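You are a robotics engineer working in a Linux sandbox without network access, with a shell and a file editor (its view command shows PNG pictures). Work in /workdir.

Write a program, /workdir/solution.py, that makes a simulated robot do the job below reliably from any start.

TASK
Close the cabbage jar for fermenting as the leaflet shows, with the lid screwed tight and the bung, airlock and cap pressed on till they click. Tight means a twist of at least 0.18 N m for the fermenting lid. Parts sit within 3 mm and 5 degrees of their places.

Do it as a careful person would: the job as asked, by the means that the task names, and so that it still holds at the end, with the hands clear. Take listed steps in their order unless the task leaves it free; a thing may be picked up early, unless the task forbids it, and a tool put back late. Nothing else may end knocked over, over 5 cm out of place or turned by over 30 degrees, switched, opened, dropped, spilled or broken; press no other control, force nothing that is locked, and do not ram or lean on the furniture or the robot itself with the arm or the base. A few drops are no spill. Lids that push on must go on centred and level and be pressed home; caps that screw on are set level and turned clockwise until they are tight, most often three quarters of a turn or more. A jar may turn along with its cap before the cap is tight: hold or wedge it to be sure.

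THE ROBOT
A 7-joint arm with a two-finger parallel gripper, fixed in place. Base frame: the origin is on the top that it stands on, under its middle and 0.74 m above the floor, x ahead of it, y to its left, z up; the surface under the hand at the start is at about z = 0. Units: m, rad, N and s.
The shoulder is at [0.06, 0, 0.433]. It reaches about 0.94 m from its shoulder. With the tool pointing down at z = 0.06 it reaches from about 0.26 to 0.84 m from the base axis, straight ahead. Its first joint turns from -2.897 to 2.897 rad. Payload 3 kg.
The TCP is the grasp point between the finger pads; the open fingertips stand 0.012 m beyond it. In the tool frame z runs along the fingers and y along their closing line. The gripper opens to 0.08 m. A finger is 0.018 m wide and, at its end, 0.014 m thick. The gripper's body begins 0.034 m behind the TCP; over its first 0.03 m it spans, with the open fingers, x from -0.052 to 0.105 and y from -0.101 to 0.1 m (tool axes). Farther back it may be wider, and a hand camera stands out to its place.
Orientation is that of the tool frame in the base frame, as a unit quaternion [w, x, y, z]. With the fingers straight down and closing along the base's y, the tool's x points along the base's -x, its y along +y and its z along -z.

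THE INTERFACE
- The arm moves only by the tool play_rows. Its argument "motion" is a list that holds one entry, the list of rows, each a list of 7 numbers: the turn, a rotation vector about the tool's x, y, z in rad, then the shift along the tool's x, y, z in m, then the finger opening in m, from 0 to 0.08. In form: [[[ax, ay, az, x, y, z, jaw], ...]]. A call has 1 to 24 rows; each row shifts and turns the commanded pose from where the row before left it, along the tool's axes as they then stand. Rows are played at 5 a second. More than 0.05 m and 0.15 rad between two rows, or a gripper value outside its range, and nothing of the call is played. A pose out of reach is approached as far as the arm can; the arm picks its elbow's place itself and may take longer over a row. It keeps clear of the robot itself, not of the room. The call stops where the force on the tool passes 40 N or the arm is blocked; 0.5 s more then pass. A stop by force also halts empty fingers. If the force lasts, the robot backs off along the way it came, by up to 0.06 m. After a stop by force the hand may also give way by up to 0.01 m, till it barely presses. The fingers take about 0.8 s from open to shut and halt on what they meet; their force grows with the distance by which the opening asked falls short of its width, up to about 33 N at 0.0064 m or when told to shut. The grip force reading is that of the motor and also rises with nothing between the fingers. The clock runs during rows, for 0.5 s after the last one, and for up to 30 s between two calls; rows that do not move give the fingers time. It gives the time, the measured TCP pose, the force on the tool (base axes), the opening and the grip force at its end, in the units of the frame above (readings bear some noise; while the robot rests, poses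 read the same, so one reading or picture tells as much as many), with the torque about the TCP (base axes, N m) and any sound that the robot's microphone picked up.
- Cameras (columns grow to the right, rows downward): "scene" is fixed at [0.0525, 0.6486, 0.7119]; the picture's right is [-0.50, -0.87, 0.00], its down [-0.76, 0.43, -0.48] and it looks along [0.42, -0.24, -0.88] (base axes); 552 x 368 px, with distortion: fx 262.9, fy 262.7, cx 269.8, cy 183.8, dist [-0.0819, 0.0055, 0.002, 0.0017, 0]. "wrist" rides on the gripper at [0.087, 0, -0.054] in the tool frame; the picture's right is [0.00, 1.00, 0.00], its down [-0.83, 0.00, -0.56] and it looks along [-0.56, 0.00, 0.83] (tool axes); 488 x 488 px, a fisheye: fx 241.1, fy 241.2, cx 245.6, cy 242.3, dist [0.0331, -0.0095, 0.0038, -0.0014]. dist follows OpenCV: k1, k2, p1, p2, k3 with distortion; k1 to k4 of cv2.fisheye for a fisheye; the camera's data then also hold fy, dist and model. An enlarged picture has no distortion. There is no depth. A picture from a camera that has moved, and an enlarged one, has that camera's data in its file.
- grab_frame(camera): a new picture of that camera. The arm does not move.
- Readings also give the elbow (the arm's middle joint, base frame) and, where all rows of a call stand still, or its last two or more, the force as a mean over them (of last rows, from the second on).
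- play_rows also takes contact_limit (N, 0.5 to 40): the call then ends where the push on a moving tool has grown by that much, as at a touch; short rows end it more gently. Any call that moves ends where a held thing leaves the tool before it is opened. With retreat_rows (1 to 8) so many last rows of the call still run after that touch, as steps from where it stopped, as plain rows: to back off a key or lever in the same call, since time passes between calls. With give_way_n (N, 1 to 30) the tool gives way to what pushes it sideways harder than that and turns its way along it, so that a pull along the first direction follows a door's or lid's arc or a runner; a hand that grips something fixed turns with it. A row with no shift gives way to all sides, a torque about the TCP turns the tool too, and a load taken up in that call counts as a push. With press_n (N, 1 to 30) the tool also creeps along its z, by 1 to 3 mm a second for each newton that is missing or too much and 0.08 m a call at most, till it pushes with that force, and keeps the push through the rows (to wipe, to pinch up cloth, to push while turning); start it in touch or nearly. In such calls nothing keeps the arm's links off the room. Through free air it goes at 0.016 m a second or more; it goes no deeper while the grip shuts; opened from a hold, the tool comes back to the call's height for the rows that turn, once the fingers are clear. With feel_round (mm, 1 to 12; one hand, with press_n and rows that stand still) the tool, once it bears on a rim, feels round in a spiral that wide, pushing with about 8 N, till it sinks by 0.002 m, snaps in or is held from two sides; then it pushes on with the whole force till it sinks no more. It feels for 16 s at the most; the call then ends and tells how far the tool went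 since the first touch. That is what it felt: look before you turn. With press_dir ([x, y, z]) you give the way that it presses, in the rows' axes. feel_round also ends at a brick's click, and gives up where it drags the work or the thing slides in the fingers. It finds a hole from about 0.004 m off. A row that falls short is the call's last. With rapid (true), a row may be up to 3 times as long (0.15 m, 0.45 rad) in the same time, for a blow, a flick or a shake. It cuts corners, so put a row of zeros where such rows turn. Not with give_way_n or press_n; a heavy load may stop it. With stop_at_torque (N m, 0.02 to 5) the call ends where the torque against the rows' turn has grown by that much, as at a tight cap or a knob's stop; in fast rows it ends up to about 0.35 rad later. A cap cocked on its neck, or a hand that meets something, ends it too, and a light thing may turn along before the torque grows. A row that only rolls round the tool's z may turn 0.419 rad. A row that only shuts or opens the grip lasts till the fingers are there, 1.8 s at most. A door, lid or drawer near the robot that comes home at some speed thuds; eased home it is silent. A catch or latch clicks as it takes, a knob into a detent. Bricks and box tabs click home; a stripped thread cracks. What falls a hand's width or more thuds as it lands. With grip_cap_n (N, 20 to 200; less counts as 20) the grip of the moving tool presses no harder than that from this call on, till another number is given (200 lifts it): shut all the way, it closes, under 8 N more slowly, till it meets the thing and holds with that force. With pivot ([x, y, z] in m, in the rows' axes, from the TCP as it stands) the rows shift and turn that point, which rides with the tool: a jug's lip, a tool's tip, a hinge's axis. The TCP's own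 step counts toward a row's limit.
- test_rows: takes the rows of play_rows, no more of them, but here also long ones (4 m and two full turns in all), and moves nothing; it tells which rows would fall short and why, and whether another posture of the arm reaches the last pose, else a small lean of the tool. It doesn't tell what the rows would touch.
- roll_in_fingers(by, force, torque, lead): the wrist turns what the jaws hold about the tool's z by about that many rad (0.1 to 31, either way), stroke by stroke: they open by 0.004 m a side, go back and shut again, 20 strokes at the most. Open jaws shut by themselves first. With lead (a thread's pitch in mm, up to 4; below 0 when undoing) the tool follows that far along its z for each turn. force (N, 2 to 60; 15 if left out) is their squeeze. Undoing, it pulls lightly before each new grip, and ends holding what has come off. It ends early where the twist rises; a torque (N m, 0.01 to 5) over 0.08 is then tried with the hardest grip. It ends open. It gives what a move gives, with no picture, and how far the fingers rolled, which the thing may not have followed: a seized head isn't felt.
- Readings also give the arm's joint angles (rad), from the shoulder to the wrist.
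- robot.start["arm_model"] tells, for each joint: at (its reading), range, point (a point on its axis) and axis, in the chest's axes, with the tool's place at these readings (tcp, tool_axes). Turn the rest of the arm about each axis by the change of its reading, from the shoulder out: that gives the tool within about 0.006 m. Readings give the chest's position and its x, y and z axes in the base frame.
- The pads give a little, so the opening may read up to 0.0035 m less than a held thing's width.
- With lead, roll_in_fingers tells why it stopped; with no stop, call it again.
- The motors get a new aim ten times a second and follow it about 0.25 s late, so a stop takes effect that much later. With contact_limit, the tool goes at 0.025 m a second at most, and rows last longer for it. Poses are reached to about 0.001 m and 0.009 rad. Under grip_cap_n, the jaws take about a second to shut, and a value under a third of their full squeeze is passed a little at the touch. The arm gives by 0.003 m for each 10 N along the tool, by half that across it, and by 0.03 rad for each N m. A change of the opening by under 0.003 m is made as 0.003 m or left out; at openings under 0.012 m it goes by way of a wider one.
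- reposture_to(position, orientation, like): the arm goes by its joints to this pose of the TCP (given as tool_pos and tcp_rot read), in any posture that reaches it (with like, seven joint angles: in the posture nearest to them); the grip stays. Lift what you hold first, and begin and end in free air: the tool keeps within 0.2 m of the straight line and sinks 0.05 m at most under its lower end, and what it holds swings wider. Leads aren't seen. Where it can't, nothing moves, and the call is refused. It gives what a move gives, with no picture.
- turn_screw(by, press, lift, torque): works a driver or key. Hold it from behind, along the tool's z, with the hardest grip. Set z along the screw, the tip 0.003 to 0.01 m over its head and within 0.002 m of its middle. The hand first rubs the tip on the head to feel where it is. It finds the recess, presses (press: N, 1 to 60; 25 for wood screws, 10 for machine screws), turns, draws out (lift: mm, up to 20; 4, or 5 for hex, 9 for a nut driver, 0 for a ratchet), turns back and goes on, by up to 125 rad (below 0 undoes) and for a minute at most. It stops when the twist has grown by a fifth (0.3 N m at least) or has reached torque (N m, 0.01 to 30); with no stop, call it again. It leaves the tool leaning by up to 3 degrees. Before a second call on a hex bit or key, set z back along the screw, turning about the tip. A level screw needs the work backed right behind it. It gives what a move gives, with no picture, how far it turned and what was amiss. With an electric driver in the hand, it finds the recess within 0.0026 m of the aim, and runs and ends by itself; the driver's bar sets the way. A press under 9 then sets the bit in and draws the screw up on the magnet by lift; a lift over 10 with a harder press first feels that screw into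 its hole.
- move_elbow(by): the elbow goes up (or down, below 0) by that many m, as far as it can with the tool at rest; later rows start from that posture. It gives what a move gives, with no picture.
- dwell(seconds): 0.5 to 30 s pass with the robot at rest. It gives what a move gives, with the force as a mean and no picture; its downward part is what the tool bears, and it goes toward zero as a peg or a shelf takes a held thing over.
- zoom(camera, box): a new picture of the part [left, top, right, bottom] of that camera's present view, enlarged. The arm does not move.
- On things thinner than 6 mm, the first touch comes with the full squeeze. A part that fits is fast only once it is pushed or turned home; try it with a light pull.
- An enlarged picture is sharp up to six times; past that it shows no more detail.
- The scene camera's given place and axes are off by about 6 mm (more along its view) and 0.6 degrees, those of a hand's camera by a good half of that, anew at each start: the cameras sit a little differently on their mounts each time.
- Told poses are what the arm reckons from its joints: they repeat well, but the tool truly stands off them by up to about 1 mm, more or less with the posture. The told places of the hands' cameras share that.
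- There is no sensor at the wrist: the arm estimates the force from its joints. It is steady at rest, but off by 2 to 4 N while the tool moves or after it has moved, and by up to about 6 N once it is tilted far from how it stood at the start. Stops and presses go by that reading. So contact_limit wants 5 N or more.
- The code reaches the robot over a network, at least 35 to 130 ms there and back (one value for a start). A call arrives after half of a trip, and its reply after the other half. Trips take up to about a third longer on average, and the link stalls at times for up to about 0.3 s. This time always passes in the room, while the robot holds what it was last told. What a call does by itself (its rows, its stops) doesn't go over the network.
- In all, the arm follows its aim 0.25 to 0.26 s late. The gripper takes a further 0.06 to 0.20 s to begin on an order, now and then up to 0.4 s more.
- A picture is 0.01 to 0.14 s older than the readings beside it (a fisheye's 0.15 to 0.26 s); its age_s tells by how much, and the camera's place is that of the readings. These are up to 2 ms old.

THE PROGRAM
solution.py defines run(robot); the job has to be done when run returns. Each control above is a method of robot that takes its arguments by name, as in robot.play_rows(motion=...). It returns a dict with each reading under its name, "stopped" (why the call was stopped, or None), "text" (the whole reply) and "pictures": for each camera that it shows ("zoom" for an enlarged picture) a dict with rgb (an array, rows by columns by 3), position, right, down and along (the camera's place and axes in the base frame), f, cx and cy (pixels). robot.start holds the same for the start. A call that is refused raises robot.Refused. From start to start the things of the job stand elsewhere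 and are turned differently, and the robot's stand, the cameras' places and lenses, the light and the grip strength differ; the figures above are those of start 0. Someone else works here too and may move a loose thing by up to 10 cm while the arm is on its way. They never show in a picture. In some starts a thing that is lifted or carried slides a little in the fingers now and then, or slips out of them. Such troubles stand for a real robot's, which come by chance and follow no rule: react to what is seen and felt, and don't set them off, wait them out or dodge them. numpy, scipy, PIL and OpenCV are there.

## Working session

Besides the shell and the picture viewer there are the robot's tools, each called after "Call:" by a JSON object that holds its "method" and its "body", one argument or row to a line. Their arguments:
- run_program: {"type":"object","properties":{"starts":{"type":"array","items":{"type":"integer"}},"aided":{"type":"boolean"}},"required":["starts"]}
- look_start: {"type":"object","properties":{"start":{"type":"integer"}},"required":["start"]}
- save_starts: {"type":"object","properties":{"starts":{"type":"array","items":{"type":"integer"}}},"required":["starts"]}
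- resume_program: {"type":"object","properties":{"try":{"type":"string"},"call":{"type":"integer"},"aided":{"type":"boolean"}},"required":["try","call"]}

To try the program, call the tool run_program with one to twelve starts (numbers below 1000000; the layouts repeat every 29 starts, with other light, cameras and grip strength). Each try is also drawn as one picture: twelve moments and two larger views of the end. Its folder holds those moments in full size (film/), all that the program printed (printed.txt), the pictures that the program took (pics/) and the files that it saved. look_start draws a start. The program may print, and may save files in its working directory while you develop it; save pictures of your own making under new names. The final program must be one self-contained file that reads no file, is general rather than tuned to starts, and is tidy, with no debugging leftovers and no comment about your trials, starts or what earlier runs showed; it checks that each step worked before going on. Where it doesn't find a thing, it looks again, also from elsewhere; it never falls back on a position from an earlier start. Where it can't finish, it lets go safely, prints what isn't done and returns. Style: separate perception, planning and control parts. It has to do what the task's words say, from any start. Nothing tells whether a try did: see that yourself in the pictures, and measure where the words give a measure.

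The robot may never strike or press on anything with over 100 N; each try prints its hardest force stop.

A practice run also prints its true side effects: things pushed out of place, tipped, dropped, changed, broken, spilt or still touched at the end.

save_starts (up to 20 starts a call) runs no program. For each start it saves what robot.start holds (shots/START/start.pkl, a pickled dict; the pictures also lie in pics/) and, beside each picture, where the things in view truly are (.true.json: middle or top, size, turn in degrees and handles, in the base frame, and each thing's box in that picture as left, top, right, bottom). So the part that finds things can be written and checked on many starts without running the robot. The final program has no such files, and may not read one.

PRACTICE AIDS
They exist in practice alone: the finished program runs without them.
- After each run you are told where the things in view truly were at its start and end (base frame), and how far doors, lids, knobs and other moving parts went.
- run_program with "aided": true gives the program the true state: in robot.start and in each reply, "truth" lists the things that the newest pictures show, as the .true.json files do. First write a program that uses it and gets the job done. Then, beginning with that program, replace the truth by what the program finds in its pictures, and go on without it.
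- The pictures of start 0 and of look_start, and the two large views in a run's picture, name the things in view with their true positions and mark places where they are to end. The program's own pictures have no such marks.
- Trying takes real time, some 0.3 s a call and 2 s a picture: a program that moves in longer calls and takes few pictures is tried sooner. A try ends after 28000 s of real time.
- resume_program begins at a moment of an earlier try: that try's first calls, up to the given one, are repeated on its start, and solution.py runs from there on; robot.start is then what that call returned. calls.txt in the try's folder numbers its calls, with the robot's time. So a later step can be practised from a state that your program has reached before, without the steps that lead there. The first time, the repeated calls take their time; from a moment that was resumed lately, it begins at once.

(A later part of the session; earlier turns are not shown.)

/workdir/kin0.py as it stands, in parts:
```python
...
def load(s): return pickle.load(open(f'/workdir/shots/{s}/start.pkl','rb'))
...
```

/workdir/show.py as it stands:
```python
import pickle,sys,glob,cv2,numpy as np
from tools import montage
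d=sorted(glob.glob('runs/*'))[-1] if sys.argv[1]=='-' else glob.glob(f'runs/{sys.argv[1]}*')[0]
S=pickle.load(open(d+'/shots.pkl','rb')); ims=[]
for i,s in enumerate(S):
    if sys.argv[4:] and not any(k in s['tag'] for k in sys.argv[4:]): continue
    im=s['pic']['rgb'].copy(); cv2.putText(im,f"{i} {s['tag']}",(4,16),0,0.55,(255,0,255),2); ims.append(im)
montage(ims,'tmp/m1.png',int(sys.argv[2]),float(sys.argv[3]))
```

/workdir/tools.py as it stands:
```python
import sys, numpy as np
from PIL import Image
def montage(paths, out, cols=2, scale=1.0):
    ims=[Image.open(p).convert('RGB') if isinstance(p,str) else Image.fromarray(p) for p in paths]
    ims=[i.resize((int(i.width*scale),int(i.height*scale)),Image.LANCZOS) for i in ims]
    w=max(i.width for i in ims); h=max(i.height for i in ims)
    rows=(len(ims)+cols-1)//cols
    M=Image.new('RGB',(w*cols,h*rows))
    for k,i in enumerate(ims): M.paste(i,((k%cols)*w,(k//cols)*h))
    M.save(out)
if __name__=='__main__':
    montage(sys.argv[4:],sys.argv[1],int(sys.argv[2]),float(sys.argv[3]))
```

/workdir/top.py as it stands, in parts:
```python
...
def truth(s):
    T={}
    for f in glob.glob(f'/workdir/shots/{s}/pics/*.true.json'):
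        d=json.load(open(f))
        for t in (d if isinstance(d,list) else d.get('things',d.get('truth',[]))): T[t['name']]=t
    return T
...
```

View /workdir/tmp/top.png

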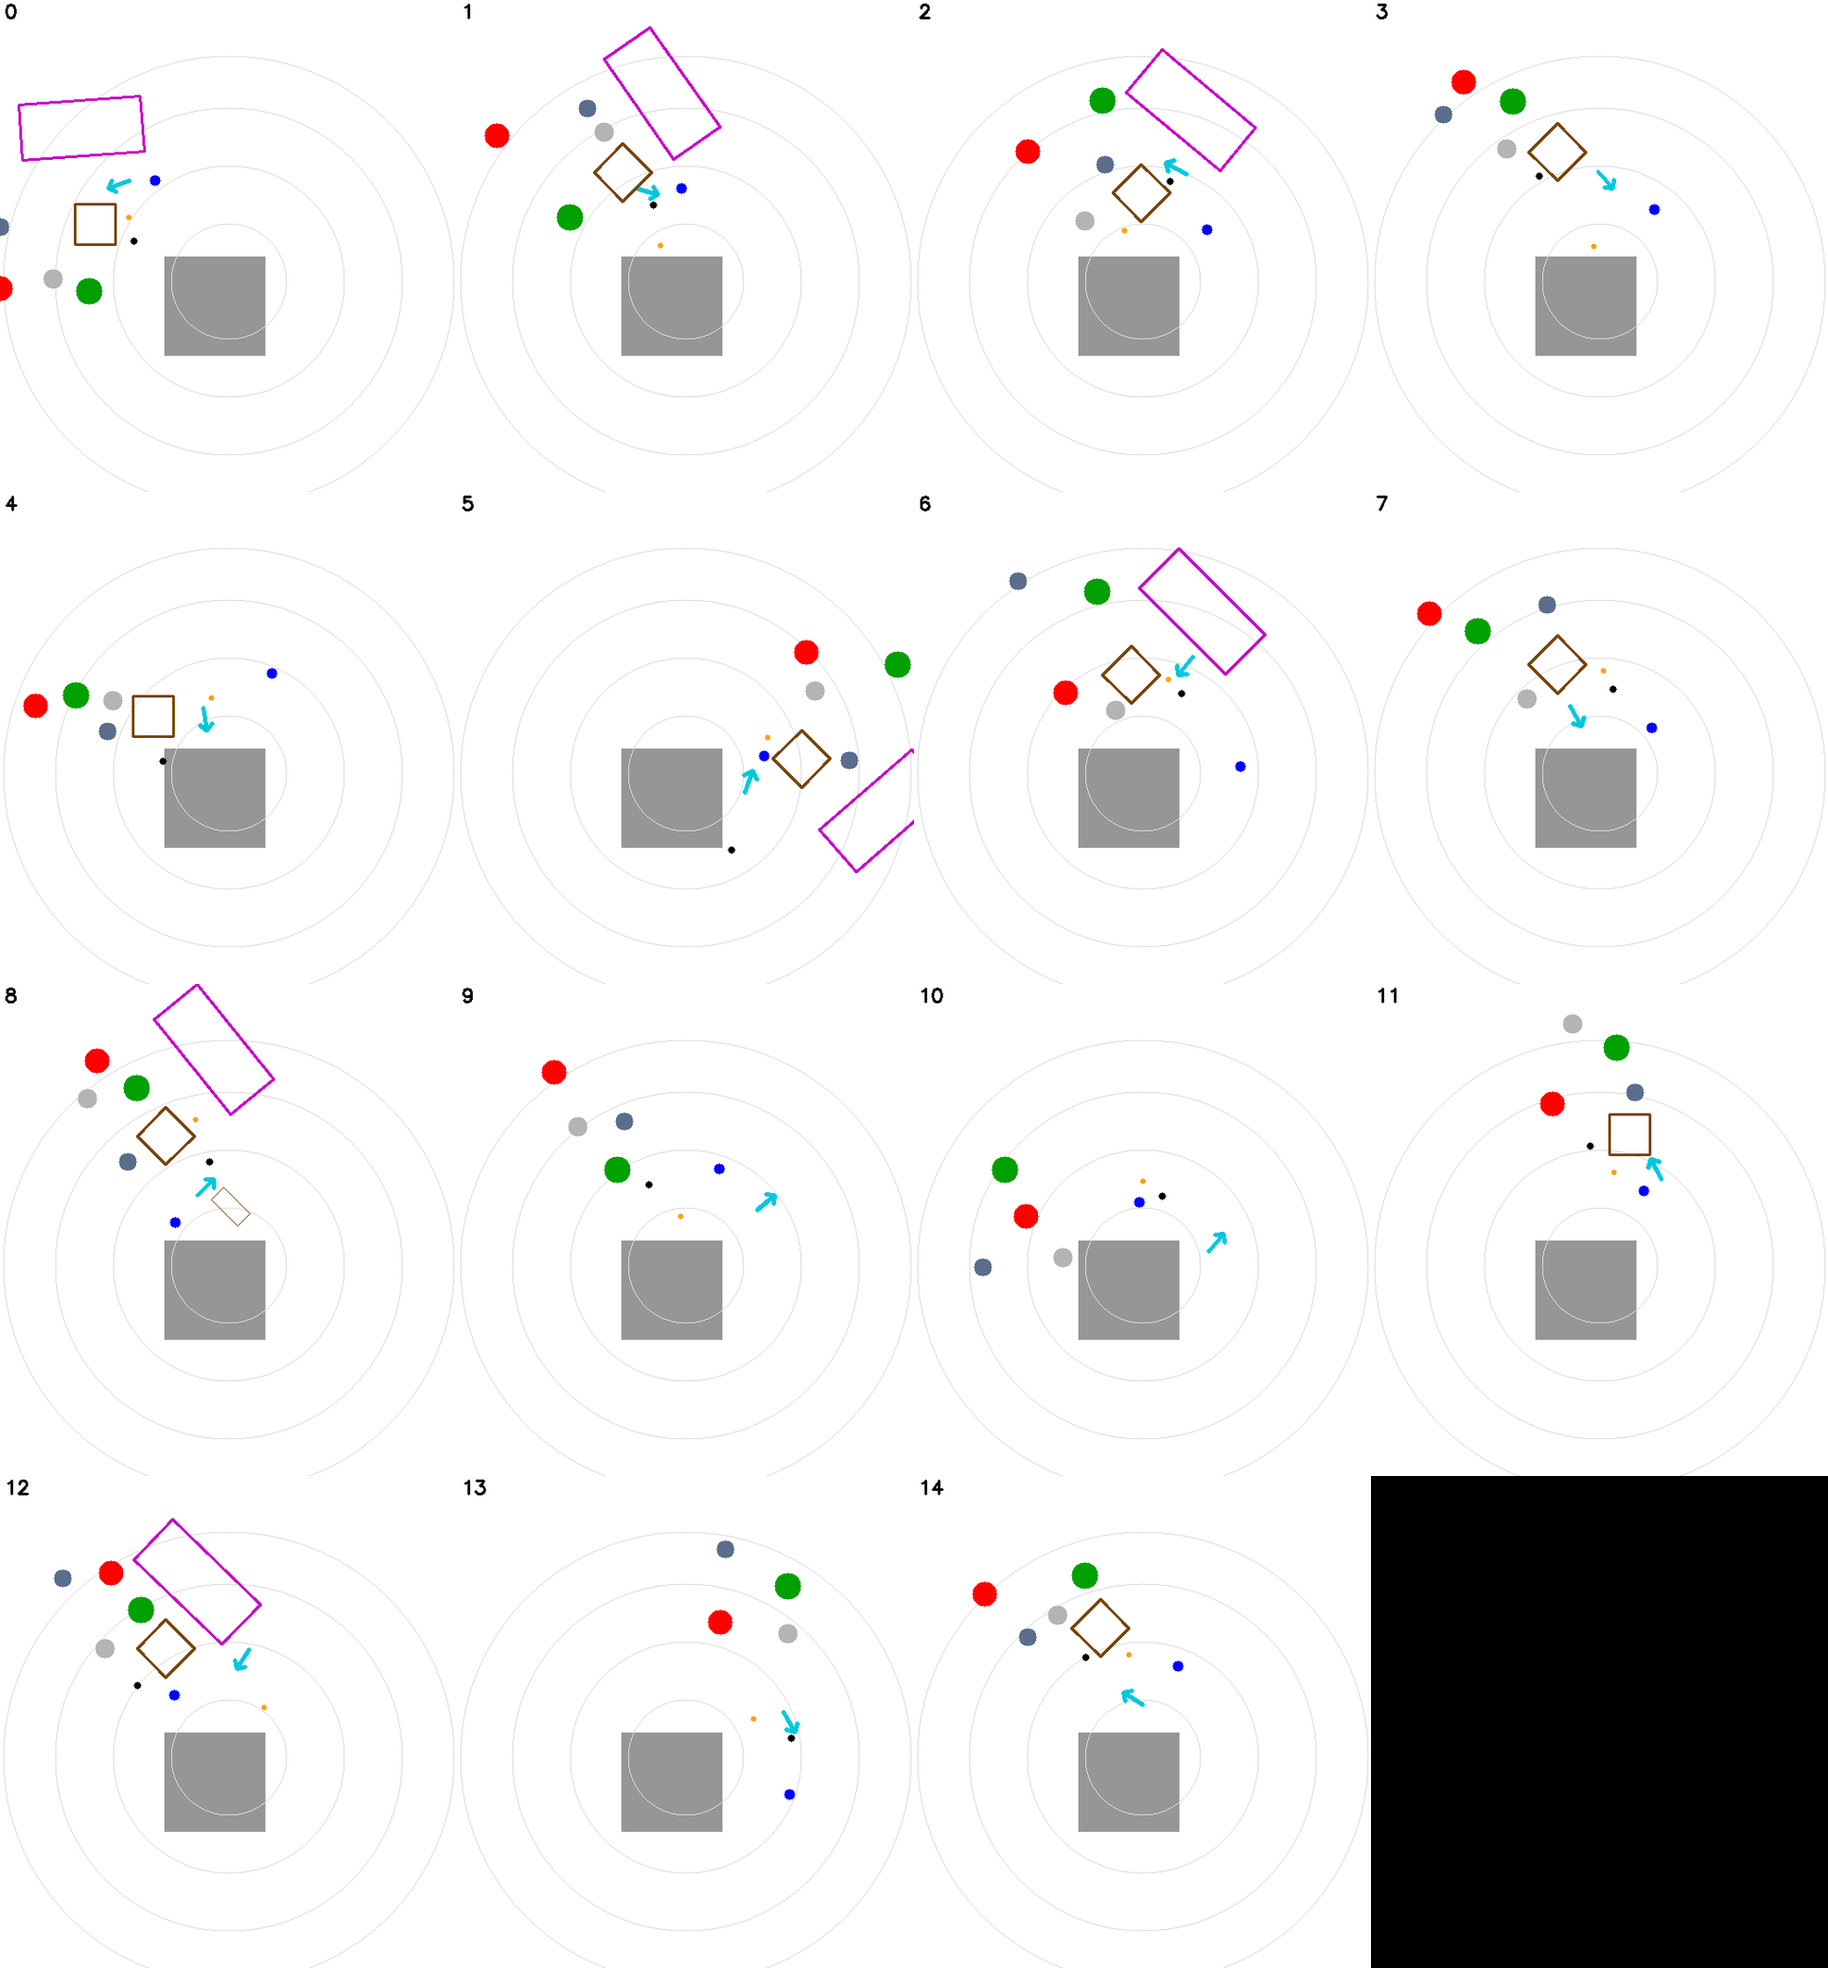

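View /workdir/tmp/m2.png

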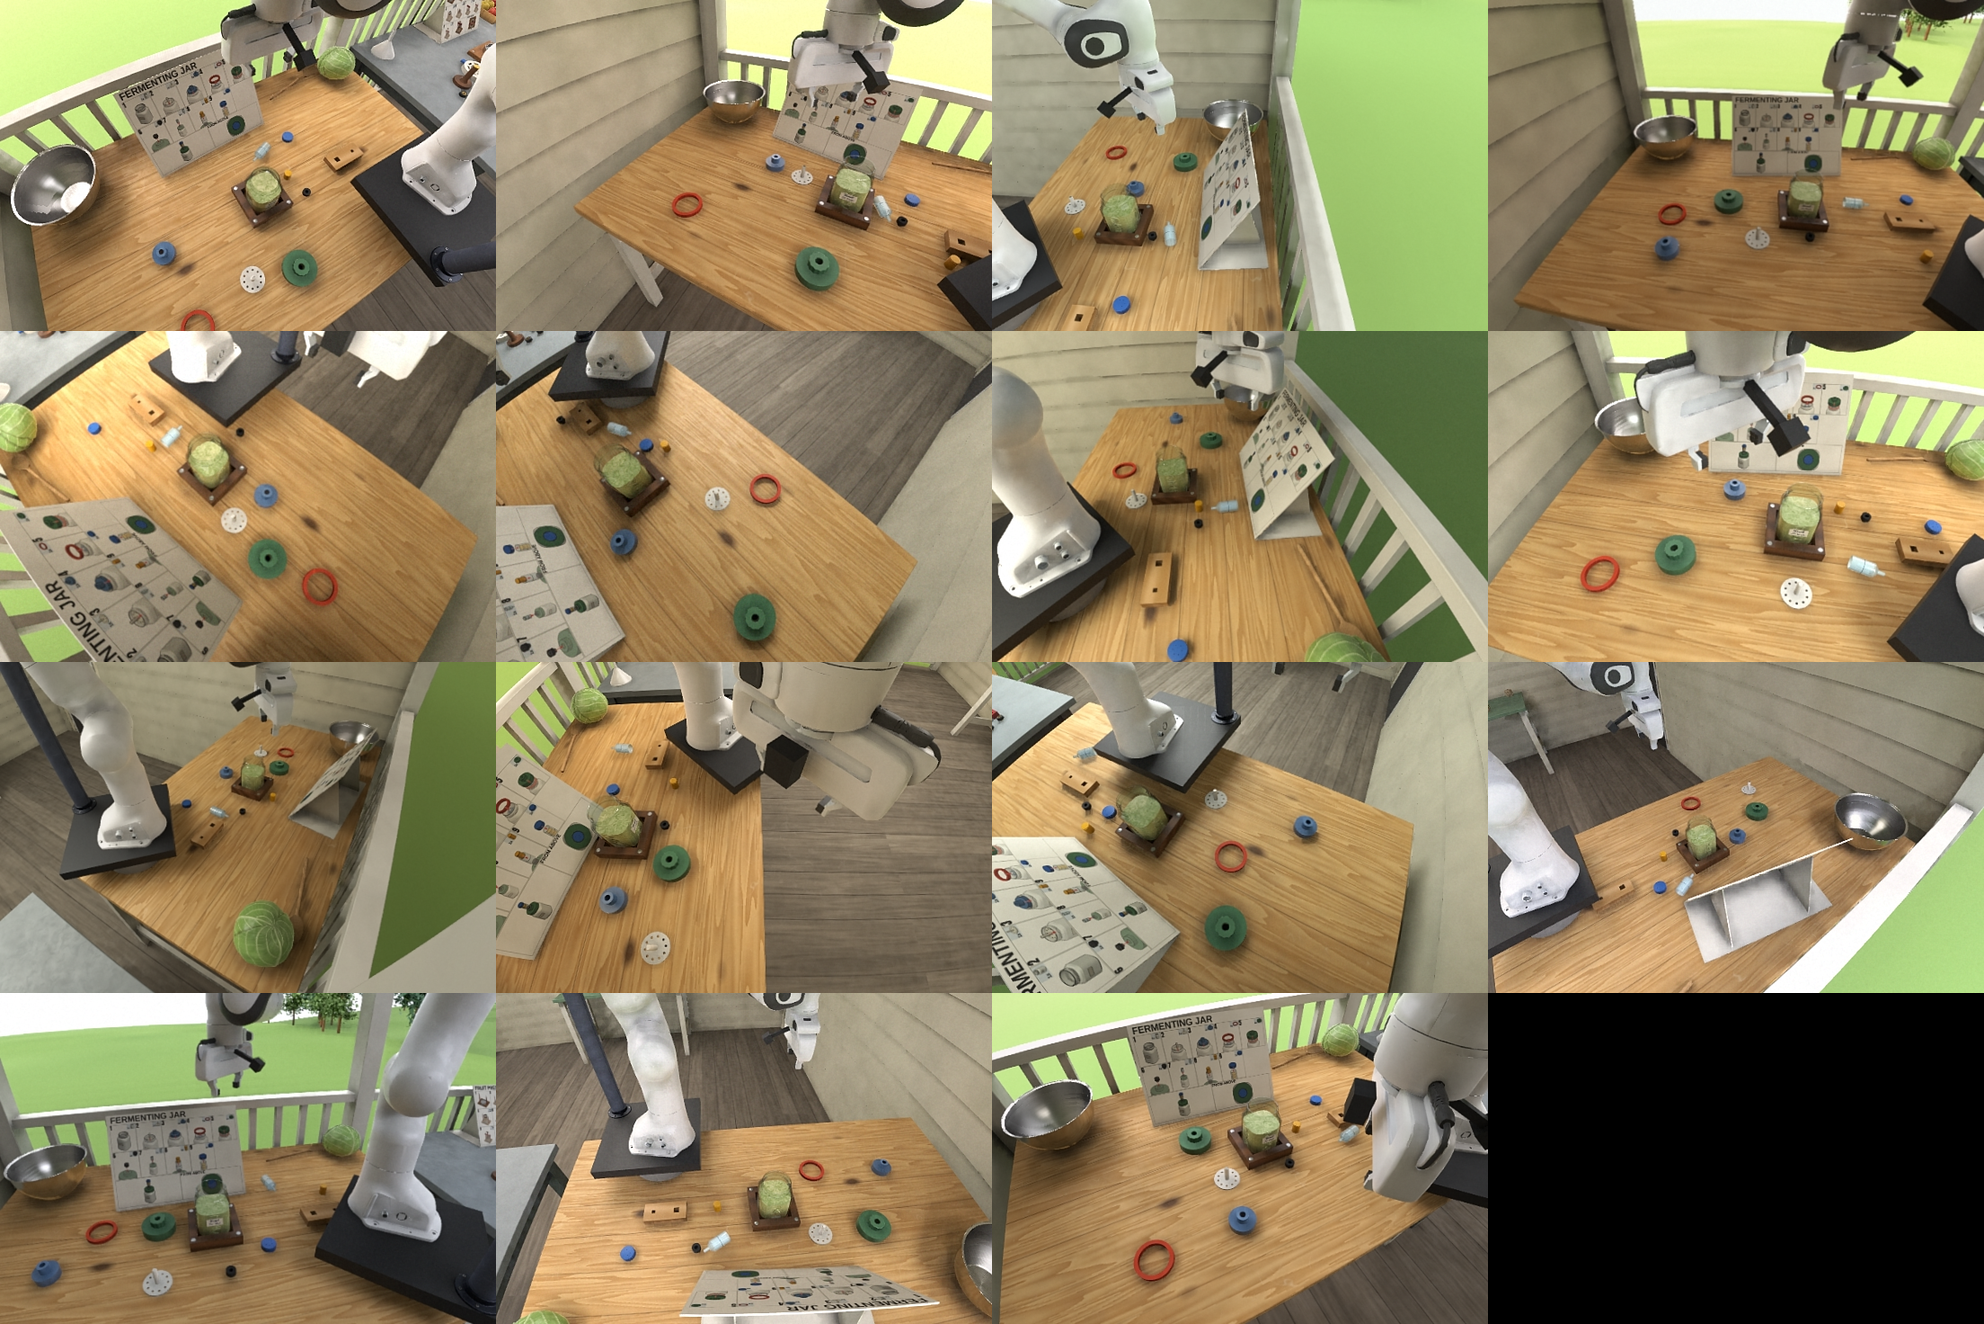

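```bash
cd /workdir && python3 show.py 006 4 1.0 "cabbage jar"; python3 -c "
import pickle,numpy as np,kin0,top
S=pickle.load(open('runs/006_start13/shots.pkl','rb'))
for s in S:
    if s['tag']=='cabbage jar': print({k:(np.round(v,3) if k!='rgb' else v.shape) for k,v in s['pic'].items() if k!='model'}, s['last']['tool_pos'], s['last']['tcp_rot'])
sz={}
for i in range(15):
    st=kin0.load(i); p=st['pictures']['scene']; w=st['pictures']['wrist']
    print(i,np.round(p['position'],2),p['rgb'].shape,round(p['f']),w['rgb'].shape,w['f'],w['cx'],st['tool_pos'],np.round(st['joint angles'],2))
    for n,t in top.truth(i).items(): sz.setdefault(n,set()).add(tuple(t['size']))
print(sz)
"
```

```text
{'position': array([ 0.294, -0.2  ,  0.275]), 'right': array([0.648, 0.761, 0.001]), 'down': array([ 0.629, -0.537,  0.562]), 'along': array([ 0.428, -0.364, -0.827]), 'f': np.float64(424.1), 'cx': np.float64(245.2), 'cy': np.float64(295.1), 'age_s': np.float64(0.188), 'rgb': (488, 488, 3)} [0.3597, -0.2553, 0.2204] [0.001, 0.345, 0.938, 0.002]
{'position': array([ 0.389, -0.174,  0.274]), 'right': array([ 0.943, -0.332, -0.001]), 'down': array([-0.273, -0.778,  0.566]), 'along': array([-0.189, -0.534, -0.824]), 'f': np.float64(420.3), 'cx': np.float64(244.2), 'cy': np.float64(298.3), 'age_s': np.float64(0.198), 'rgb': (488, 488, 3)} [0.3595, -0.2553, 0.2205] [0.001, 0.816, 0.578, -0.002]
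{'position': array([ 0.294, -0.199,  0.274]), 'right': array([0.649, 0.761, 0.001]), 'down': array([ 0.629, -0.537,  0.563]), 'along': array([ 0.429, -0.364, -0.826]), 'f': np.float64(424.1), 'cx': np.float64(245.2), 'cy': np.float64(295.1), 'age_s': np.float64(0.184), 'rgb': (488, 488, 3)} [0.3598, -0.255, 0.2206] [0.001, 0.345, 0.939, 0.002]
{'position': array([ 0.284, -0.296,  0.274]), 'right': array([-0.473,  0.881, -0.002]), 'down': array([0.728, 0.392, 0.562]), 'along': array([ 0.496,  0.264, -0.827]), 'f': np.float64(422.0), 'cx': np.float64(244.0), 'cy': np.float64(294.8), 'age_s': np.float64(0.181), 'rgb': (488, 488, 3)} [0.3599, -0.2552, 0.2201] [0.001, -0.244, 0.97, -0.001]
0 [0.05 0.65 0.71] (368, 552, 3) 263 (488, 488, 3) 241.1 245.6 [0.3823, 0.3907, 0.3962] [ 0.84 -0.08  0.04  2.26  0.    0.96  0.88]
1 [0.05 0.65 0.55] (368, 552, 3) 279 (488, 488, 3) 241.1 245.6 [0.4494, 0.3339, 0.3368] [0.71 0.02 0.   2.31 0.   0.81 0.71]
2 [ 0.22 -0.65  0.71] (368, 552, 3) 318 (488, 488, 3) 241.1 245.6 [0.4813, -0.0589, 0.3551] [-0.11 -0.26 -0.02  2.57 -0.01  0.83 -0.13]
3 [0.22 0.65 0.55] (368, 552, 3) 266 (488, 488, 3) 241.1 245.6 [0.4399, 0.158, 0.3928] [ 0.36 -0.37  0.03  2.56  0.01  0.95  0.38]
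4 [0.4  0.5  0.55] (368, 552, 3) 238 (488, 488, 3) 241.1 245.6 [0.0609, 0.3998, 0.3245] [ 1.08 -0.32  0.52  2.68  0.22  0.76  1.4 ]
5 [ 0.4  -0.65  0.55] (368, 552, 3) 238 (488, 488, 3) 241.1 245.6 [0.0797, -0.4581, 0.3874] [-1.52 -0.21 -0.01  2.43 -0.    0.92 -1.53]
6 [ 0.05 -0.5   0.55] (368, 552, 3) 275 (488, 488, 3) 241.1 245.6 [0.4548, -0.1708, 0.3481] [ 0.18 -0.28 -0.59  2.56 -0.21  0.83 -0.25]
7 [0.22 0.5  0.55] (368, 552, 3) 288 (488, 488, 3) 241.1 245.6 [0.448, 0.3359, 0.3481] [0.71 0.   0.   2.3  0.   0.84 0.71]
8 [ 0.22 -0.65  0.71] (368, 552, 3) 282 (488, 488, 3) 241.1 245.6 [0.4849, 0.0211, 0.3868] [ 0.02 -0.31  0.03  2.53  0.01  0.92  0.04]
9 [0.4  0.5  0.55] (368, 552, 3) 238 (488, 488, 3) 241.1 245.6 [0.2119, 0.4099, 0.3311] [ 1.2  -0.18  0.02  2.56  0.    0.76  1.21]
10 [0.4  0.5  0.55] (368, 552, 3) 238 (488, 488, 3) 241.1 245.6 [0.0489, 0.4389, 0.3915] [ 1.08 -0.32  0.5   2.48  0.18  0.95  1.45]
11 [ 0.22 -0.65  0.71] (368, 552, 3) 282 (488, 488, 3) 241.1 245.6 [0.471, 0.1166, 0.3653] [ 0.24 -0.27  0.04  2.55  0.01  0.86  0.27]
12 [0.05 0.65 0.55] (368, 552, 3) 302 (488, 488, 3) 241.1 245.6 [0.4794, 0.0747, 0.3716] [ 0.14 -0.29  0.03  2.55  0.01  0.88  0.17]
13 [ 0.22 -0.65  0.71] (368, 552, 3) 289 (488, 488, 3) 241.1 245.6 [0.4734, 0.1058, 0.3134] [ 0.21 -0.18  0.04  2.61  0.01  0.71  0.24]
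14 [0.4  0.65 0.55] (368, 552, 3) 282 (488, 488, 3) 241.1 245.6 [0.3073, 0.3996, 0.3248] [ 0.97 -0.08  0.05  2.46  0.    0.75  1.01]
{'follower disc': {(0.068, 0.068, 0.049)}, 'stoneware weight': {(0.064, 0.064, 0.04)}, 'rim seal': {(0.086, 0.086, 0.011)}, 'airlock bell': {(0.023, 0.023, 0.031)}, 'fermenting lid': {(0.095, 0.095, 0.042)}, 'rubber bung': {(0.025, 0.025, 0.021)}, 'airlock': {(0.034, 0.034, 0.079)}, 'airlock cap': {(0.04, 0.04, 0.015)}, 'cabbage jar': {(0.094, 0.094, 0.138)}, 'leaflet': {(0.42, 0.193, 0.265)}, 'drying block': {(0.13, 0.06, 0.022)}}
```

View /workdir/tmp/m1.png

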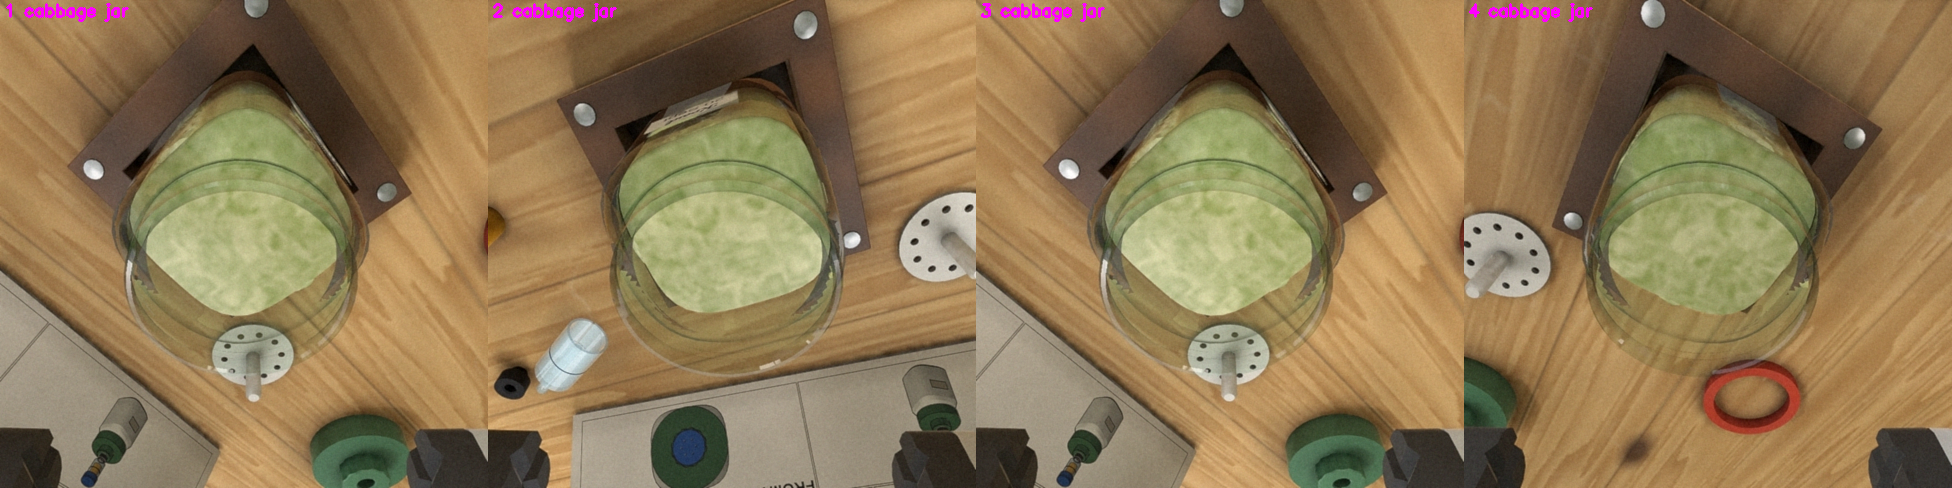

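```bash
mkdir -p /workdir/src && cd /workdir && cat > src/00_head.py <<'EOF'
"""Close the cabbage jar for fermenting, in the order of the leaflet.

Sections: shared geometry, perception, planning, control, and the job itself.
Lengths are in metres unless they pass through mm(); poses are in the base frame.
"""
import itertools
from dataclasses import dataclass, field

import cv2
import numpy as np
from scipy import ndimage
from scipy.optimize import least_squares
from scipy.spatial.transform import Rotation

# ======================================================================================
# Shared geometry
# ======================================================================================

X, Y, Z = np.eye(3)


class Trouble(Exception):
    """A step did not work out; the message says what was seen or felt."""


def mm(*values):
    return np.squeeze(np.array(values, float)) / 1000.0


def norm(v):
    return np.linalg.norm(v, axis=-1)


def unit(v):
    return v / np.maximum(norm(v), 1e-12)[..., None]


def flat(v):
    return np.asarray(v, float) * (1, 1, 0)


def heading(angle):
    return np.stack([np.cos(angle), np.sin(angle), np.zeros_like(angle, float)], -1)


def bearing(v):
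    return np.arctan2(v[..., 1], v[..., 0])


def wrap(angle):
    return (angle + np.pi) % (2 * np.pi) - np.pi


def turn(vector):
    return Rotation.from_rotvec(vector).as_matrix()


def turn_vector(matrix):
    return Rotation.from_matrix(matrix).as_rotvec()


def turn_between(a, b):
    """The shortest turn that takes the unit vector a to the unit vector b."""
    axis = np.cross(a, b)
    if norm(axis) < 1e-9:
        axis = np.cross(a, X if abs(a[0]) < 0.9 else Y)
    return turn(unit(axis) * np.arccos(np.clip(a @ b, -1, 1)))


def hand_down(yaw, tilt=0.0):
    """Tool axes with the camera side towards yaw; a positive tilt lifts the camera."""
    x = heading(yaw)
    return np.stack([x, np.cross(-Z, x), -Z], 1) @ turn(Y * tilt)


class Pose:
    """A place and a set of axes (the columns of R)."""

    def __init__(self, p=(0, 0, 0), R=None):
        self.p = np.array(p, float)
        self.R = np.eye(3) if R is None else np.array(R, float)

    def __matmul__(self, other):
        if isinstance(other, Pose):
            return Pose(self.p + self.R @ other.p, self.R @ other.R)
        return np.asarray(other) @ self.R.T + self.p

    def __add__(self, shift):
        return Pose(self.p + shift, self.R)

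    @property
    def axis(self):
        return self.R[:, 2]

    @property
    def lean(self):
        return np.arccos(np.clip(self.R[2, 2], -1, 1))

    def inverse(self):
        return Pose(-self.p @ self.R, self.R.T)

    def local(self, points):
        return (points - self.p) @ self.R

    def at_height(self, z):
        return Pose((self.p[0], self.p[1], z), self.R)

    def turned(self, vector, about=None):
        """This pose after a turn (base axes) about a point, by default its own place."""
        about = self.p if about is None else about
        return Pose(about + turn(vector) @ (self.p - about), turn(vector) @ self.R)

    def towards(self, other, share):
        return Pose(self.p + share * (other.p - self.p),
                    self.R @ turn(share * turn_vector(self.R.T @ other.R)))

    def gap(self, other):
        return norm(other.p - self.p), norm(turn_vector(self.R.T @ other.R))
EOF
cat > src/30_kin.py <<'EOF'


# ======================================================================================
# Planning
# ======================================================================================

class Kinematics:
    """Forward and inverse kinematics from the arm model, for many postures at once."""

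    JOINT_MARGIN = 0.06

    def __init__(self, start):
        model = start["arm_model"]
        chest = Pose(start["chest position"], np.transpose(start["chest axes"]))
        self.rest = np.array(model["at"])
        self.low, self.high = np.transpose(model["range"])
        self.points = chest @ np.array(model["point"])
        self.axes = unit(np.array(model["axis"]) @ chest.R.T)
        tool_axes = Rotation.from_matrix(np.transpose(model["tool_axes"])).as_matrix()
        self.tool = chest @ Pose(model["tcp"], tool_axes)
        self.cross = np.array([np.cross(np.eye(3), axis) for axis in self.axes])
        self.foot = flat(self.points[0])

    def chain(self, q):
        """Joint places (n, 7, 3), joint axes (n, 7, 3), TCP places and tool axes."""
        q = np.atleast_2d(q)
        R = np.broadcast_to(np.eye(3), (len(q), 3, 3))
        shift = np.zeros((len(q), 3))
        places, axes = [], []
        for j, K in enumerate(self.cross):
            place = shift + R @ self.points[j]
            places.append(place)
            axes.append(R @ self.axes[j])
            angle = (q[:, j] - self.rest[j])[:, None, None]
            R = R @ (np.eye(3) + np.sin(angle) * K + (1 - np.cos(angle)) * (K @ K))
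            shift = place - R @ self.points[j]
        return np.stack(places, 1), np.stack(axes, 1), shift + R @ self.tool.p, R @ self.tool.R

    def pose(self, q):
        _, _, p, R = self.chain(q)
        return Pose(p[0], R[0])

    def solve(self, p, R, seed, rounds=40):
        """Postures near the seeds that reach the poses (p, R), and which of them do."""
        low, high = self.low + self.JOINT_MARGIN, self.high - self.JOINT_MARGIN
        q = np.clip(np.atleast_2d(seed), low, high)
        p, R = np.broadcast_to(p, (len(q), 3)), np.broadcast_to(R, (len(q), 3, 3))
        reached = np.zeros(len(q), bool)
        for _ in range(rounds):
            todo = np.flatnonzero(~reached)
            if not len(todo):
                break
            places, axes, tcp, tool = self.chain(q[todo])
            error = np.c_[p[todo] - tcp, 0.3 * turn_vector(R[todo] @ tool.transpose(0, 2, 1))]
            reached[todo] = norm(error) < 3e-4
            columns = np.concatenate([np.cross(axes, tcp[:, None] - places), 0.3 * axes], 2)
            for _ in range(2):
                normal = columns.transpose(0, 2, 1) @ columns + 2e-4 * np.eye(6)
                step = (columns @ np.linalg.solve(normal, error[..., None]))[..., 0]
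                stuck = ((q[todo] <= low) & (step < 0)) | ((q[todo] >= high) & (step > 0))
                if not stuck.any():
                    break
                columns = columns * ~stuck[..., None]
            step *= np.minimum(1, 0.4 / np.maximum(abs(step).max(1), 1e-9))[:, None]
            q[todo] = np.clip(q[todo] + step, low, high)
        return q, reached

    def seeds(self, p, R, swivel=0.0):
        """Elbow-up postures from which to solve for the poses; swivel leans the elbow."""
        p, R = np.atleast_2d(p), np.reshape(R, (-1, 3, 3))
        wrist = p - 0.2 * R[:, :, 2] - self.foot
        reach = norm(flat(wrist))
        q = np.zeros((len(p), 7))
        q[:, 0] = bearing(wrist) - swivel
        q[:, 1] = np.interp(reach, (0.2, 0.5, 0.8), (-0.3, 0.4, 1.1))
        q[:, 2] = swivel
        q[:, 3] = np.interp(reach, (0.2, 0.5, 0.8), (2.8, 2.1, 0.8))
        q[:, 5] = np.interp(reach, (0.2, 0.5, 0.8), (0.3, 0.7, 1.2))
        left = self.chain(q)[3].transpose(0, 2, 1) @ R
        roll = np.arctan2(left[:, 1, 0] - left[:, 0, 1], left[:, 0, 0] + left[:, 1, 1])
        middle = (self.low[6] + self.high[6]) / 2
        q[:, 6] = middle + wrap(roll - middle)
        return q

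    def slack(self, q):
        """How far the nearest joint is from its limit."""
        return np.minimum(q - self.low, self.high - q).min(-1)
EOF
cat > dev.py <<'EOF'


# ---- development logging (not part of the final program)
import pickle as _pickle, time as _time
class Logged:
    def __init__(s, robot):
        s._r = robot; s.start = robot.start; s.Refused = robot.Refused; s.log = [('start', {}, robot.start, '')]; s.T = {}; s.tag = ''
        s._upd(robot.start); s._f = open('log.pkl', 'wb'); _pickle.dump(s.log[0], s._f)
    def _upd(s, r):
        for t in r.get('truth') or []: s.T[t['name']] = t
    def __getattr__(s, name):
        fn = getattr(s._r, name)
        def call(**k):
            try: r = fn(**k)
            except s.Refused as e:
                _pickle.dump((name, k, 'REFUSED ' + str(e), s.tag), s._f); s._f.flush(); raise
            s._upd(r); _pickle.dump((name, k, r, s.tag), s._f); s._f.flush()
            return r
        return call
EOF
cat > collect.py <<'EOF'


def run(robot):
    robot = Logged(robot); kin = Kinematics(robot.start)
    def goto(pose):
        q, ok = kin.solve(pose.p, pose.R, kin.seeds(pose.p, pose.R))
        quat = np.roll(Rotation.from_matrix(pose.R).as_quat(), 1)
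        try:
            r = robot.reposture_to(position=pose.p.tolist(), orientation=quat.tolist(), like=q[0].tolist())
        except robot.Refused as e:
            print('refused', np.round(pose.p, 3), ok, np.round(q[0], 2), e); return False
        print(np.round(pose.p, 3), ok, np.round(q[0], 2), np.round(np.array(r['joint angles']) - q[0], 2), r['time'], np.round(1000 * (r['tool_pos'] - pose.p), 1), r['stopped'])
        robot.dwell(seconds=0.5)
        return True
    if 'cabbage jar' in robot.T: J = flat(robot.T['cabbage jar']['centre'])
    else: J = flat(np.mean([t['centre'] for n, t in robot.T.items() if n in ('airlock bell', 'rubber bung', 'follower disc', 'fermenting lid')], 0))
    a0 = bearing(J - kin.foot)
    for d, r in ((0, 0.42), (55, 0.42), (25, 0.55), (-10, 0.42), (-45, 0.42), (-85, 0.42), (-35, 0.42)):
        a = a0 + np.radians(d)
        if goto(Pose(kin.foot + heading(a) * r + Z * 0.38, hand_down(a + np.pi))) and d not in (0, -35):
            robot.tag = f'tour {d}'; robot.grab_frame(camera='wrist')
    t = robot.T['cabbage jar']; J = flat(t['centre']); a0 = bearing(J - kin.foot)
    yaw = np.radians(45 * round(t['yaw'] / 45) + 45); yaw += np.pi / 2 * np.round(wrap(a0 + np.pi + 0.6 - yaw) / (np.pi / 2))
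    goto(Pose(J + Z * 0.36, hand_down(yaw)))
    for k in (1, 0, -1):
        if goto(Pose(J + Z * 0.30, hand_down(yaw + k * np.pi / 2))):
            robot.tag = f'jar {k}'; robot.zoom(camera='wrist', box=[146, 66, 346, 266]); robot.grab_frame(camera='wrist')
    robot.tag = 'scene'; robot.grab_frame(camera='scene')
    print(sorted(robot.T))
EOF
cat src/00_head.py src/30_kin.py dev.py collect.py > solution.py
python3 - <<'EOF'
import solution as S, kin0, numpy as np, time
st=kin0.load(3); k=S.Kinematics(st); print(k.pose(st['joint angles']).p, st['tool_pos'])
P=[];R=[]
for r in np.arange(0.1,0.9,0.05):
    for y in np.arange(0,6.28,0.2):
        P.append(k.foot+[r,0,0.04]); R.append(S.hand_down(y))
P=np.array(P);R=np.array(R);t=time.time();q,ok=k.solve(P,R,k.seeds(P,R));print(time.time()-t)
print(ok.reshape(16,-1).astype(int)); print(np.round(q.reshape(16,-1,7)[:,16],2))
EOF
```

```text
[0.44007593 0.15844264 0.39374316] [0.4399, 0.158, 0.3928]
0.04231452941894531
[[0 0 0 0 1 0 0 0 0 0 0 0 0 0 0 0 0 0 0 0 0 0 0 0 0 0 0 0 0 0 0 0]
 [0 0 0 0 0 0 0 0 0 0 0 0 0 0 0 0 0 0 0 0 0 0 0 0 0 0 0 0 0 0 0 0]
 [0 0 0 0 0 0 0 0 0 0 0 0 0 0 0 0 0 0 0 0 0 0 0 0 0 0 0 0 0 0 0 0]
 [1 1 1 1 1 1 1 1 1 1 1 1 1 1 1 1 1 1 1 1 1 1 1 1 1 1 1 1 1 1 1 1]
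 [1 1 1 1 1 1 1 1 1 1 1 1 1 1 1 1 1 1 1 1 1 1 1 1 1 1 1 1 1 1 1 1]
 [1 1 1 1 1 1 1 1 1 1 1 1 1 1 1 1 1 1 1 1 1 1 1 1 1 1 1 1 1 1 1 1]
 [1 1 1 1 1 1 1 1 1 1 1 1 1 1 1 1 1 1 1 1 1 1 1 1 1 1 1 1 1 1 1 1]
 [1 1 1 1 1 1 1 1 1 1 1 1 1 1 1 1 1 1 1 1 1 1 1 1 1 1 1 1 1 1 1 1]
 [1 1 1 1 1 1 1 1 1 1 1 1 1 1 1 1 1 1 1 1 1 1 1 1 1 1 1 1 1 1 1 1]
 [1 1 1 1 1 1 1 1 1 1 1 1 1 1 1 1 1 1 1 1 1 1 1 1 1 1 1 1 1 1 1 1]
 [1 1 1 1 1 1 1 1 1 1 1 1 1 1 1 1 1 1 1 1 1 1 1 1 1 1 1 1 1 1 1 1]
 [1 1 1 1 1 1 1 1 1 1 1 1 1 1 1 1 1 1 1 1 1 1 1 1 1 1 1 1 1 1 1 1]
 [1 1 1 1 1 1 1 1 1 1 1 1 1 1 1 1 1 1 1 1 1 1 1 1 1 1 1 1 1 1 1 1]
 [1 1 1 1 1 1 1 1 1 1 1 1 1 1 1 1 1 1 1 1 1 1 1 1 1 1 1 1 1 1 1 1]
 [0 0 0 0 0 0 0 0 0 0 0 0 0 0 0 0 0 0 0 0 0 0 0 0 0 0 0 0 0 0 0 0]
 [0 0 0 0 0 0 0 0 0 0 0 0 0 0 0 0 0 0 0 0 0 0 0 0 0 0 0 0 0 0 0 0]]
[[ 0.37  0.85 -0.43  2.98 -0.7  -0.52  0.58]
 [ 0.33  0.79 -0.39  2.98 -0.58 -0.52  0.47]
 [ 0.19  0.73 -0.23  2.98 -0.31 -0.52  0.23]
 [ 0.    0.68 -0.    2.93 -0.   -0.47 -0.06]
 [ 0.    0.64 -0.    2.82 -0.   -0.32 -0.06]
 [ 0.    0.63 -0.    2.7  -0.   -0.19 -0.06]
 [ 0.    0.65 -0.    2.56 -0.   -0.07 -0.06]
 [ 0.    0.68 -0.    2.42 -0.    0.04 -0.06]
 [ 0.    0.73 -0.    2.26 -0.    0.15 -0.06]
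 [ 0.    0.79 -0.    2.09 -0.    0.26 -0.06]
 [ 0.    0.87 -0.    1.9  -0.    0.38 -0.06]
 [ 0.    0.96 -0.    1.68 -0.    0.5  -0.06]
 [ 0.    1.09  0.    1.42 -0.    0.63 -0.06]
 [ 0.    1.26  0.    1.07 -0.    0.81 -0.06]
 [ 0.    1.63 -0.    0.36  0.    1.14 -0.06]
 [ 0.    1.38 -0.    0.8   0.    0.92 -0.06]]
```

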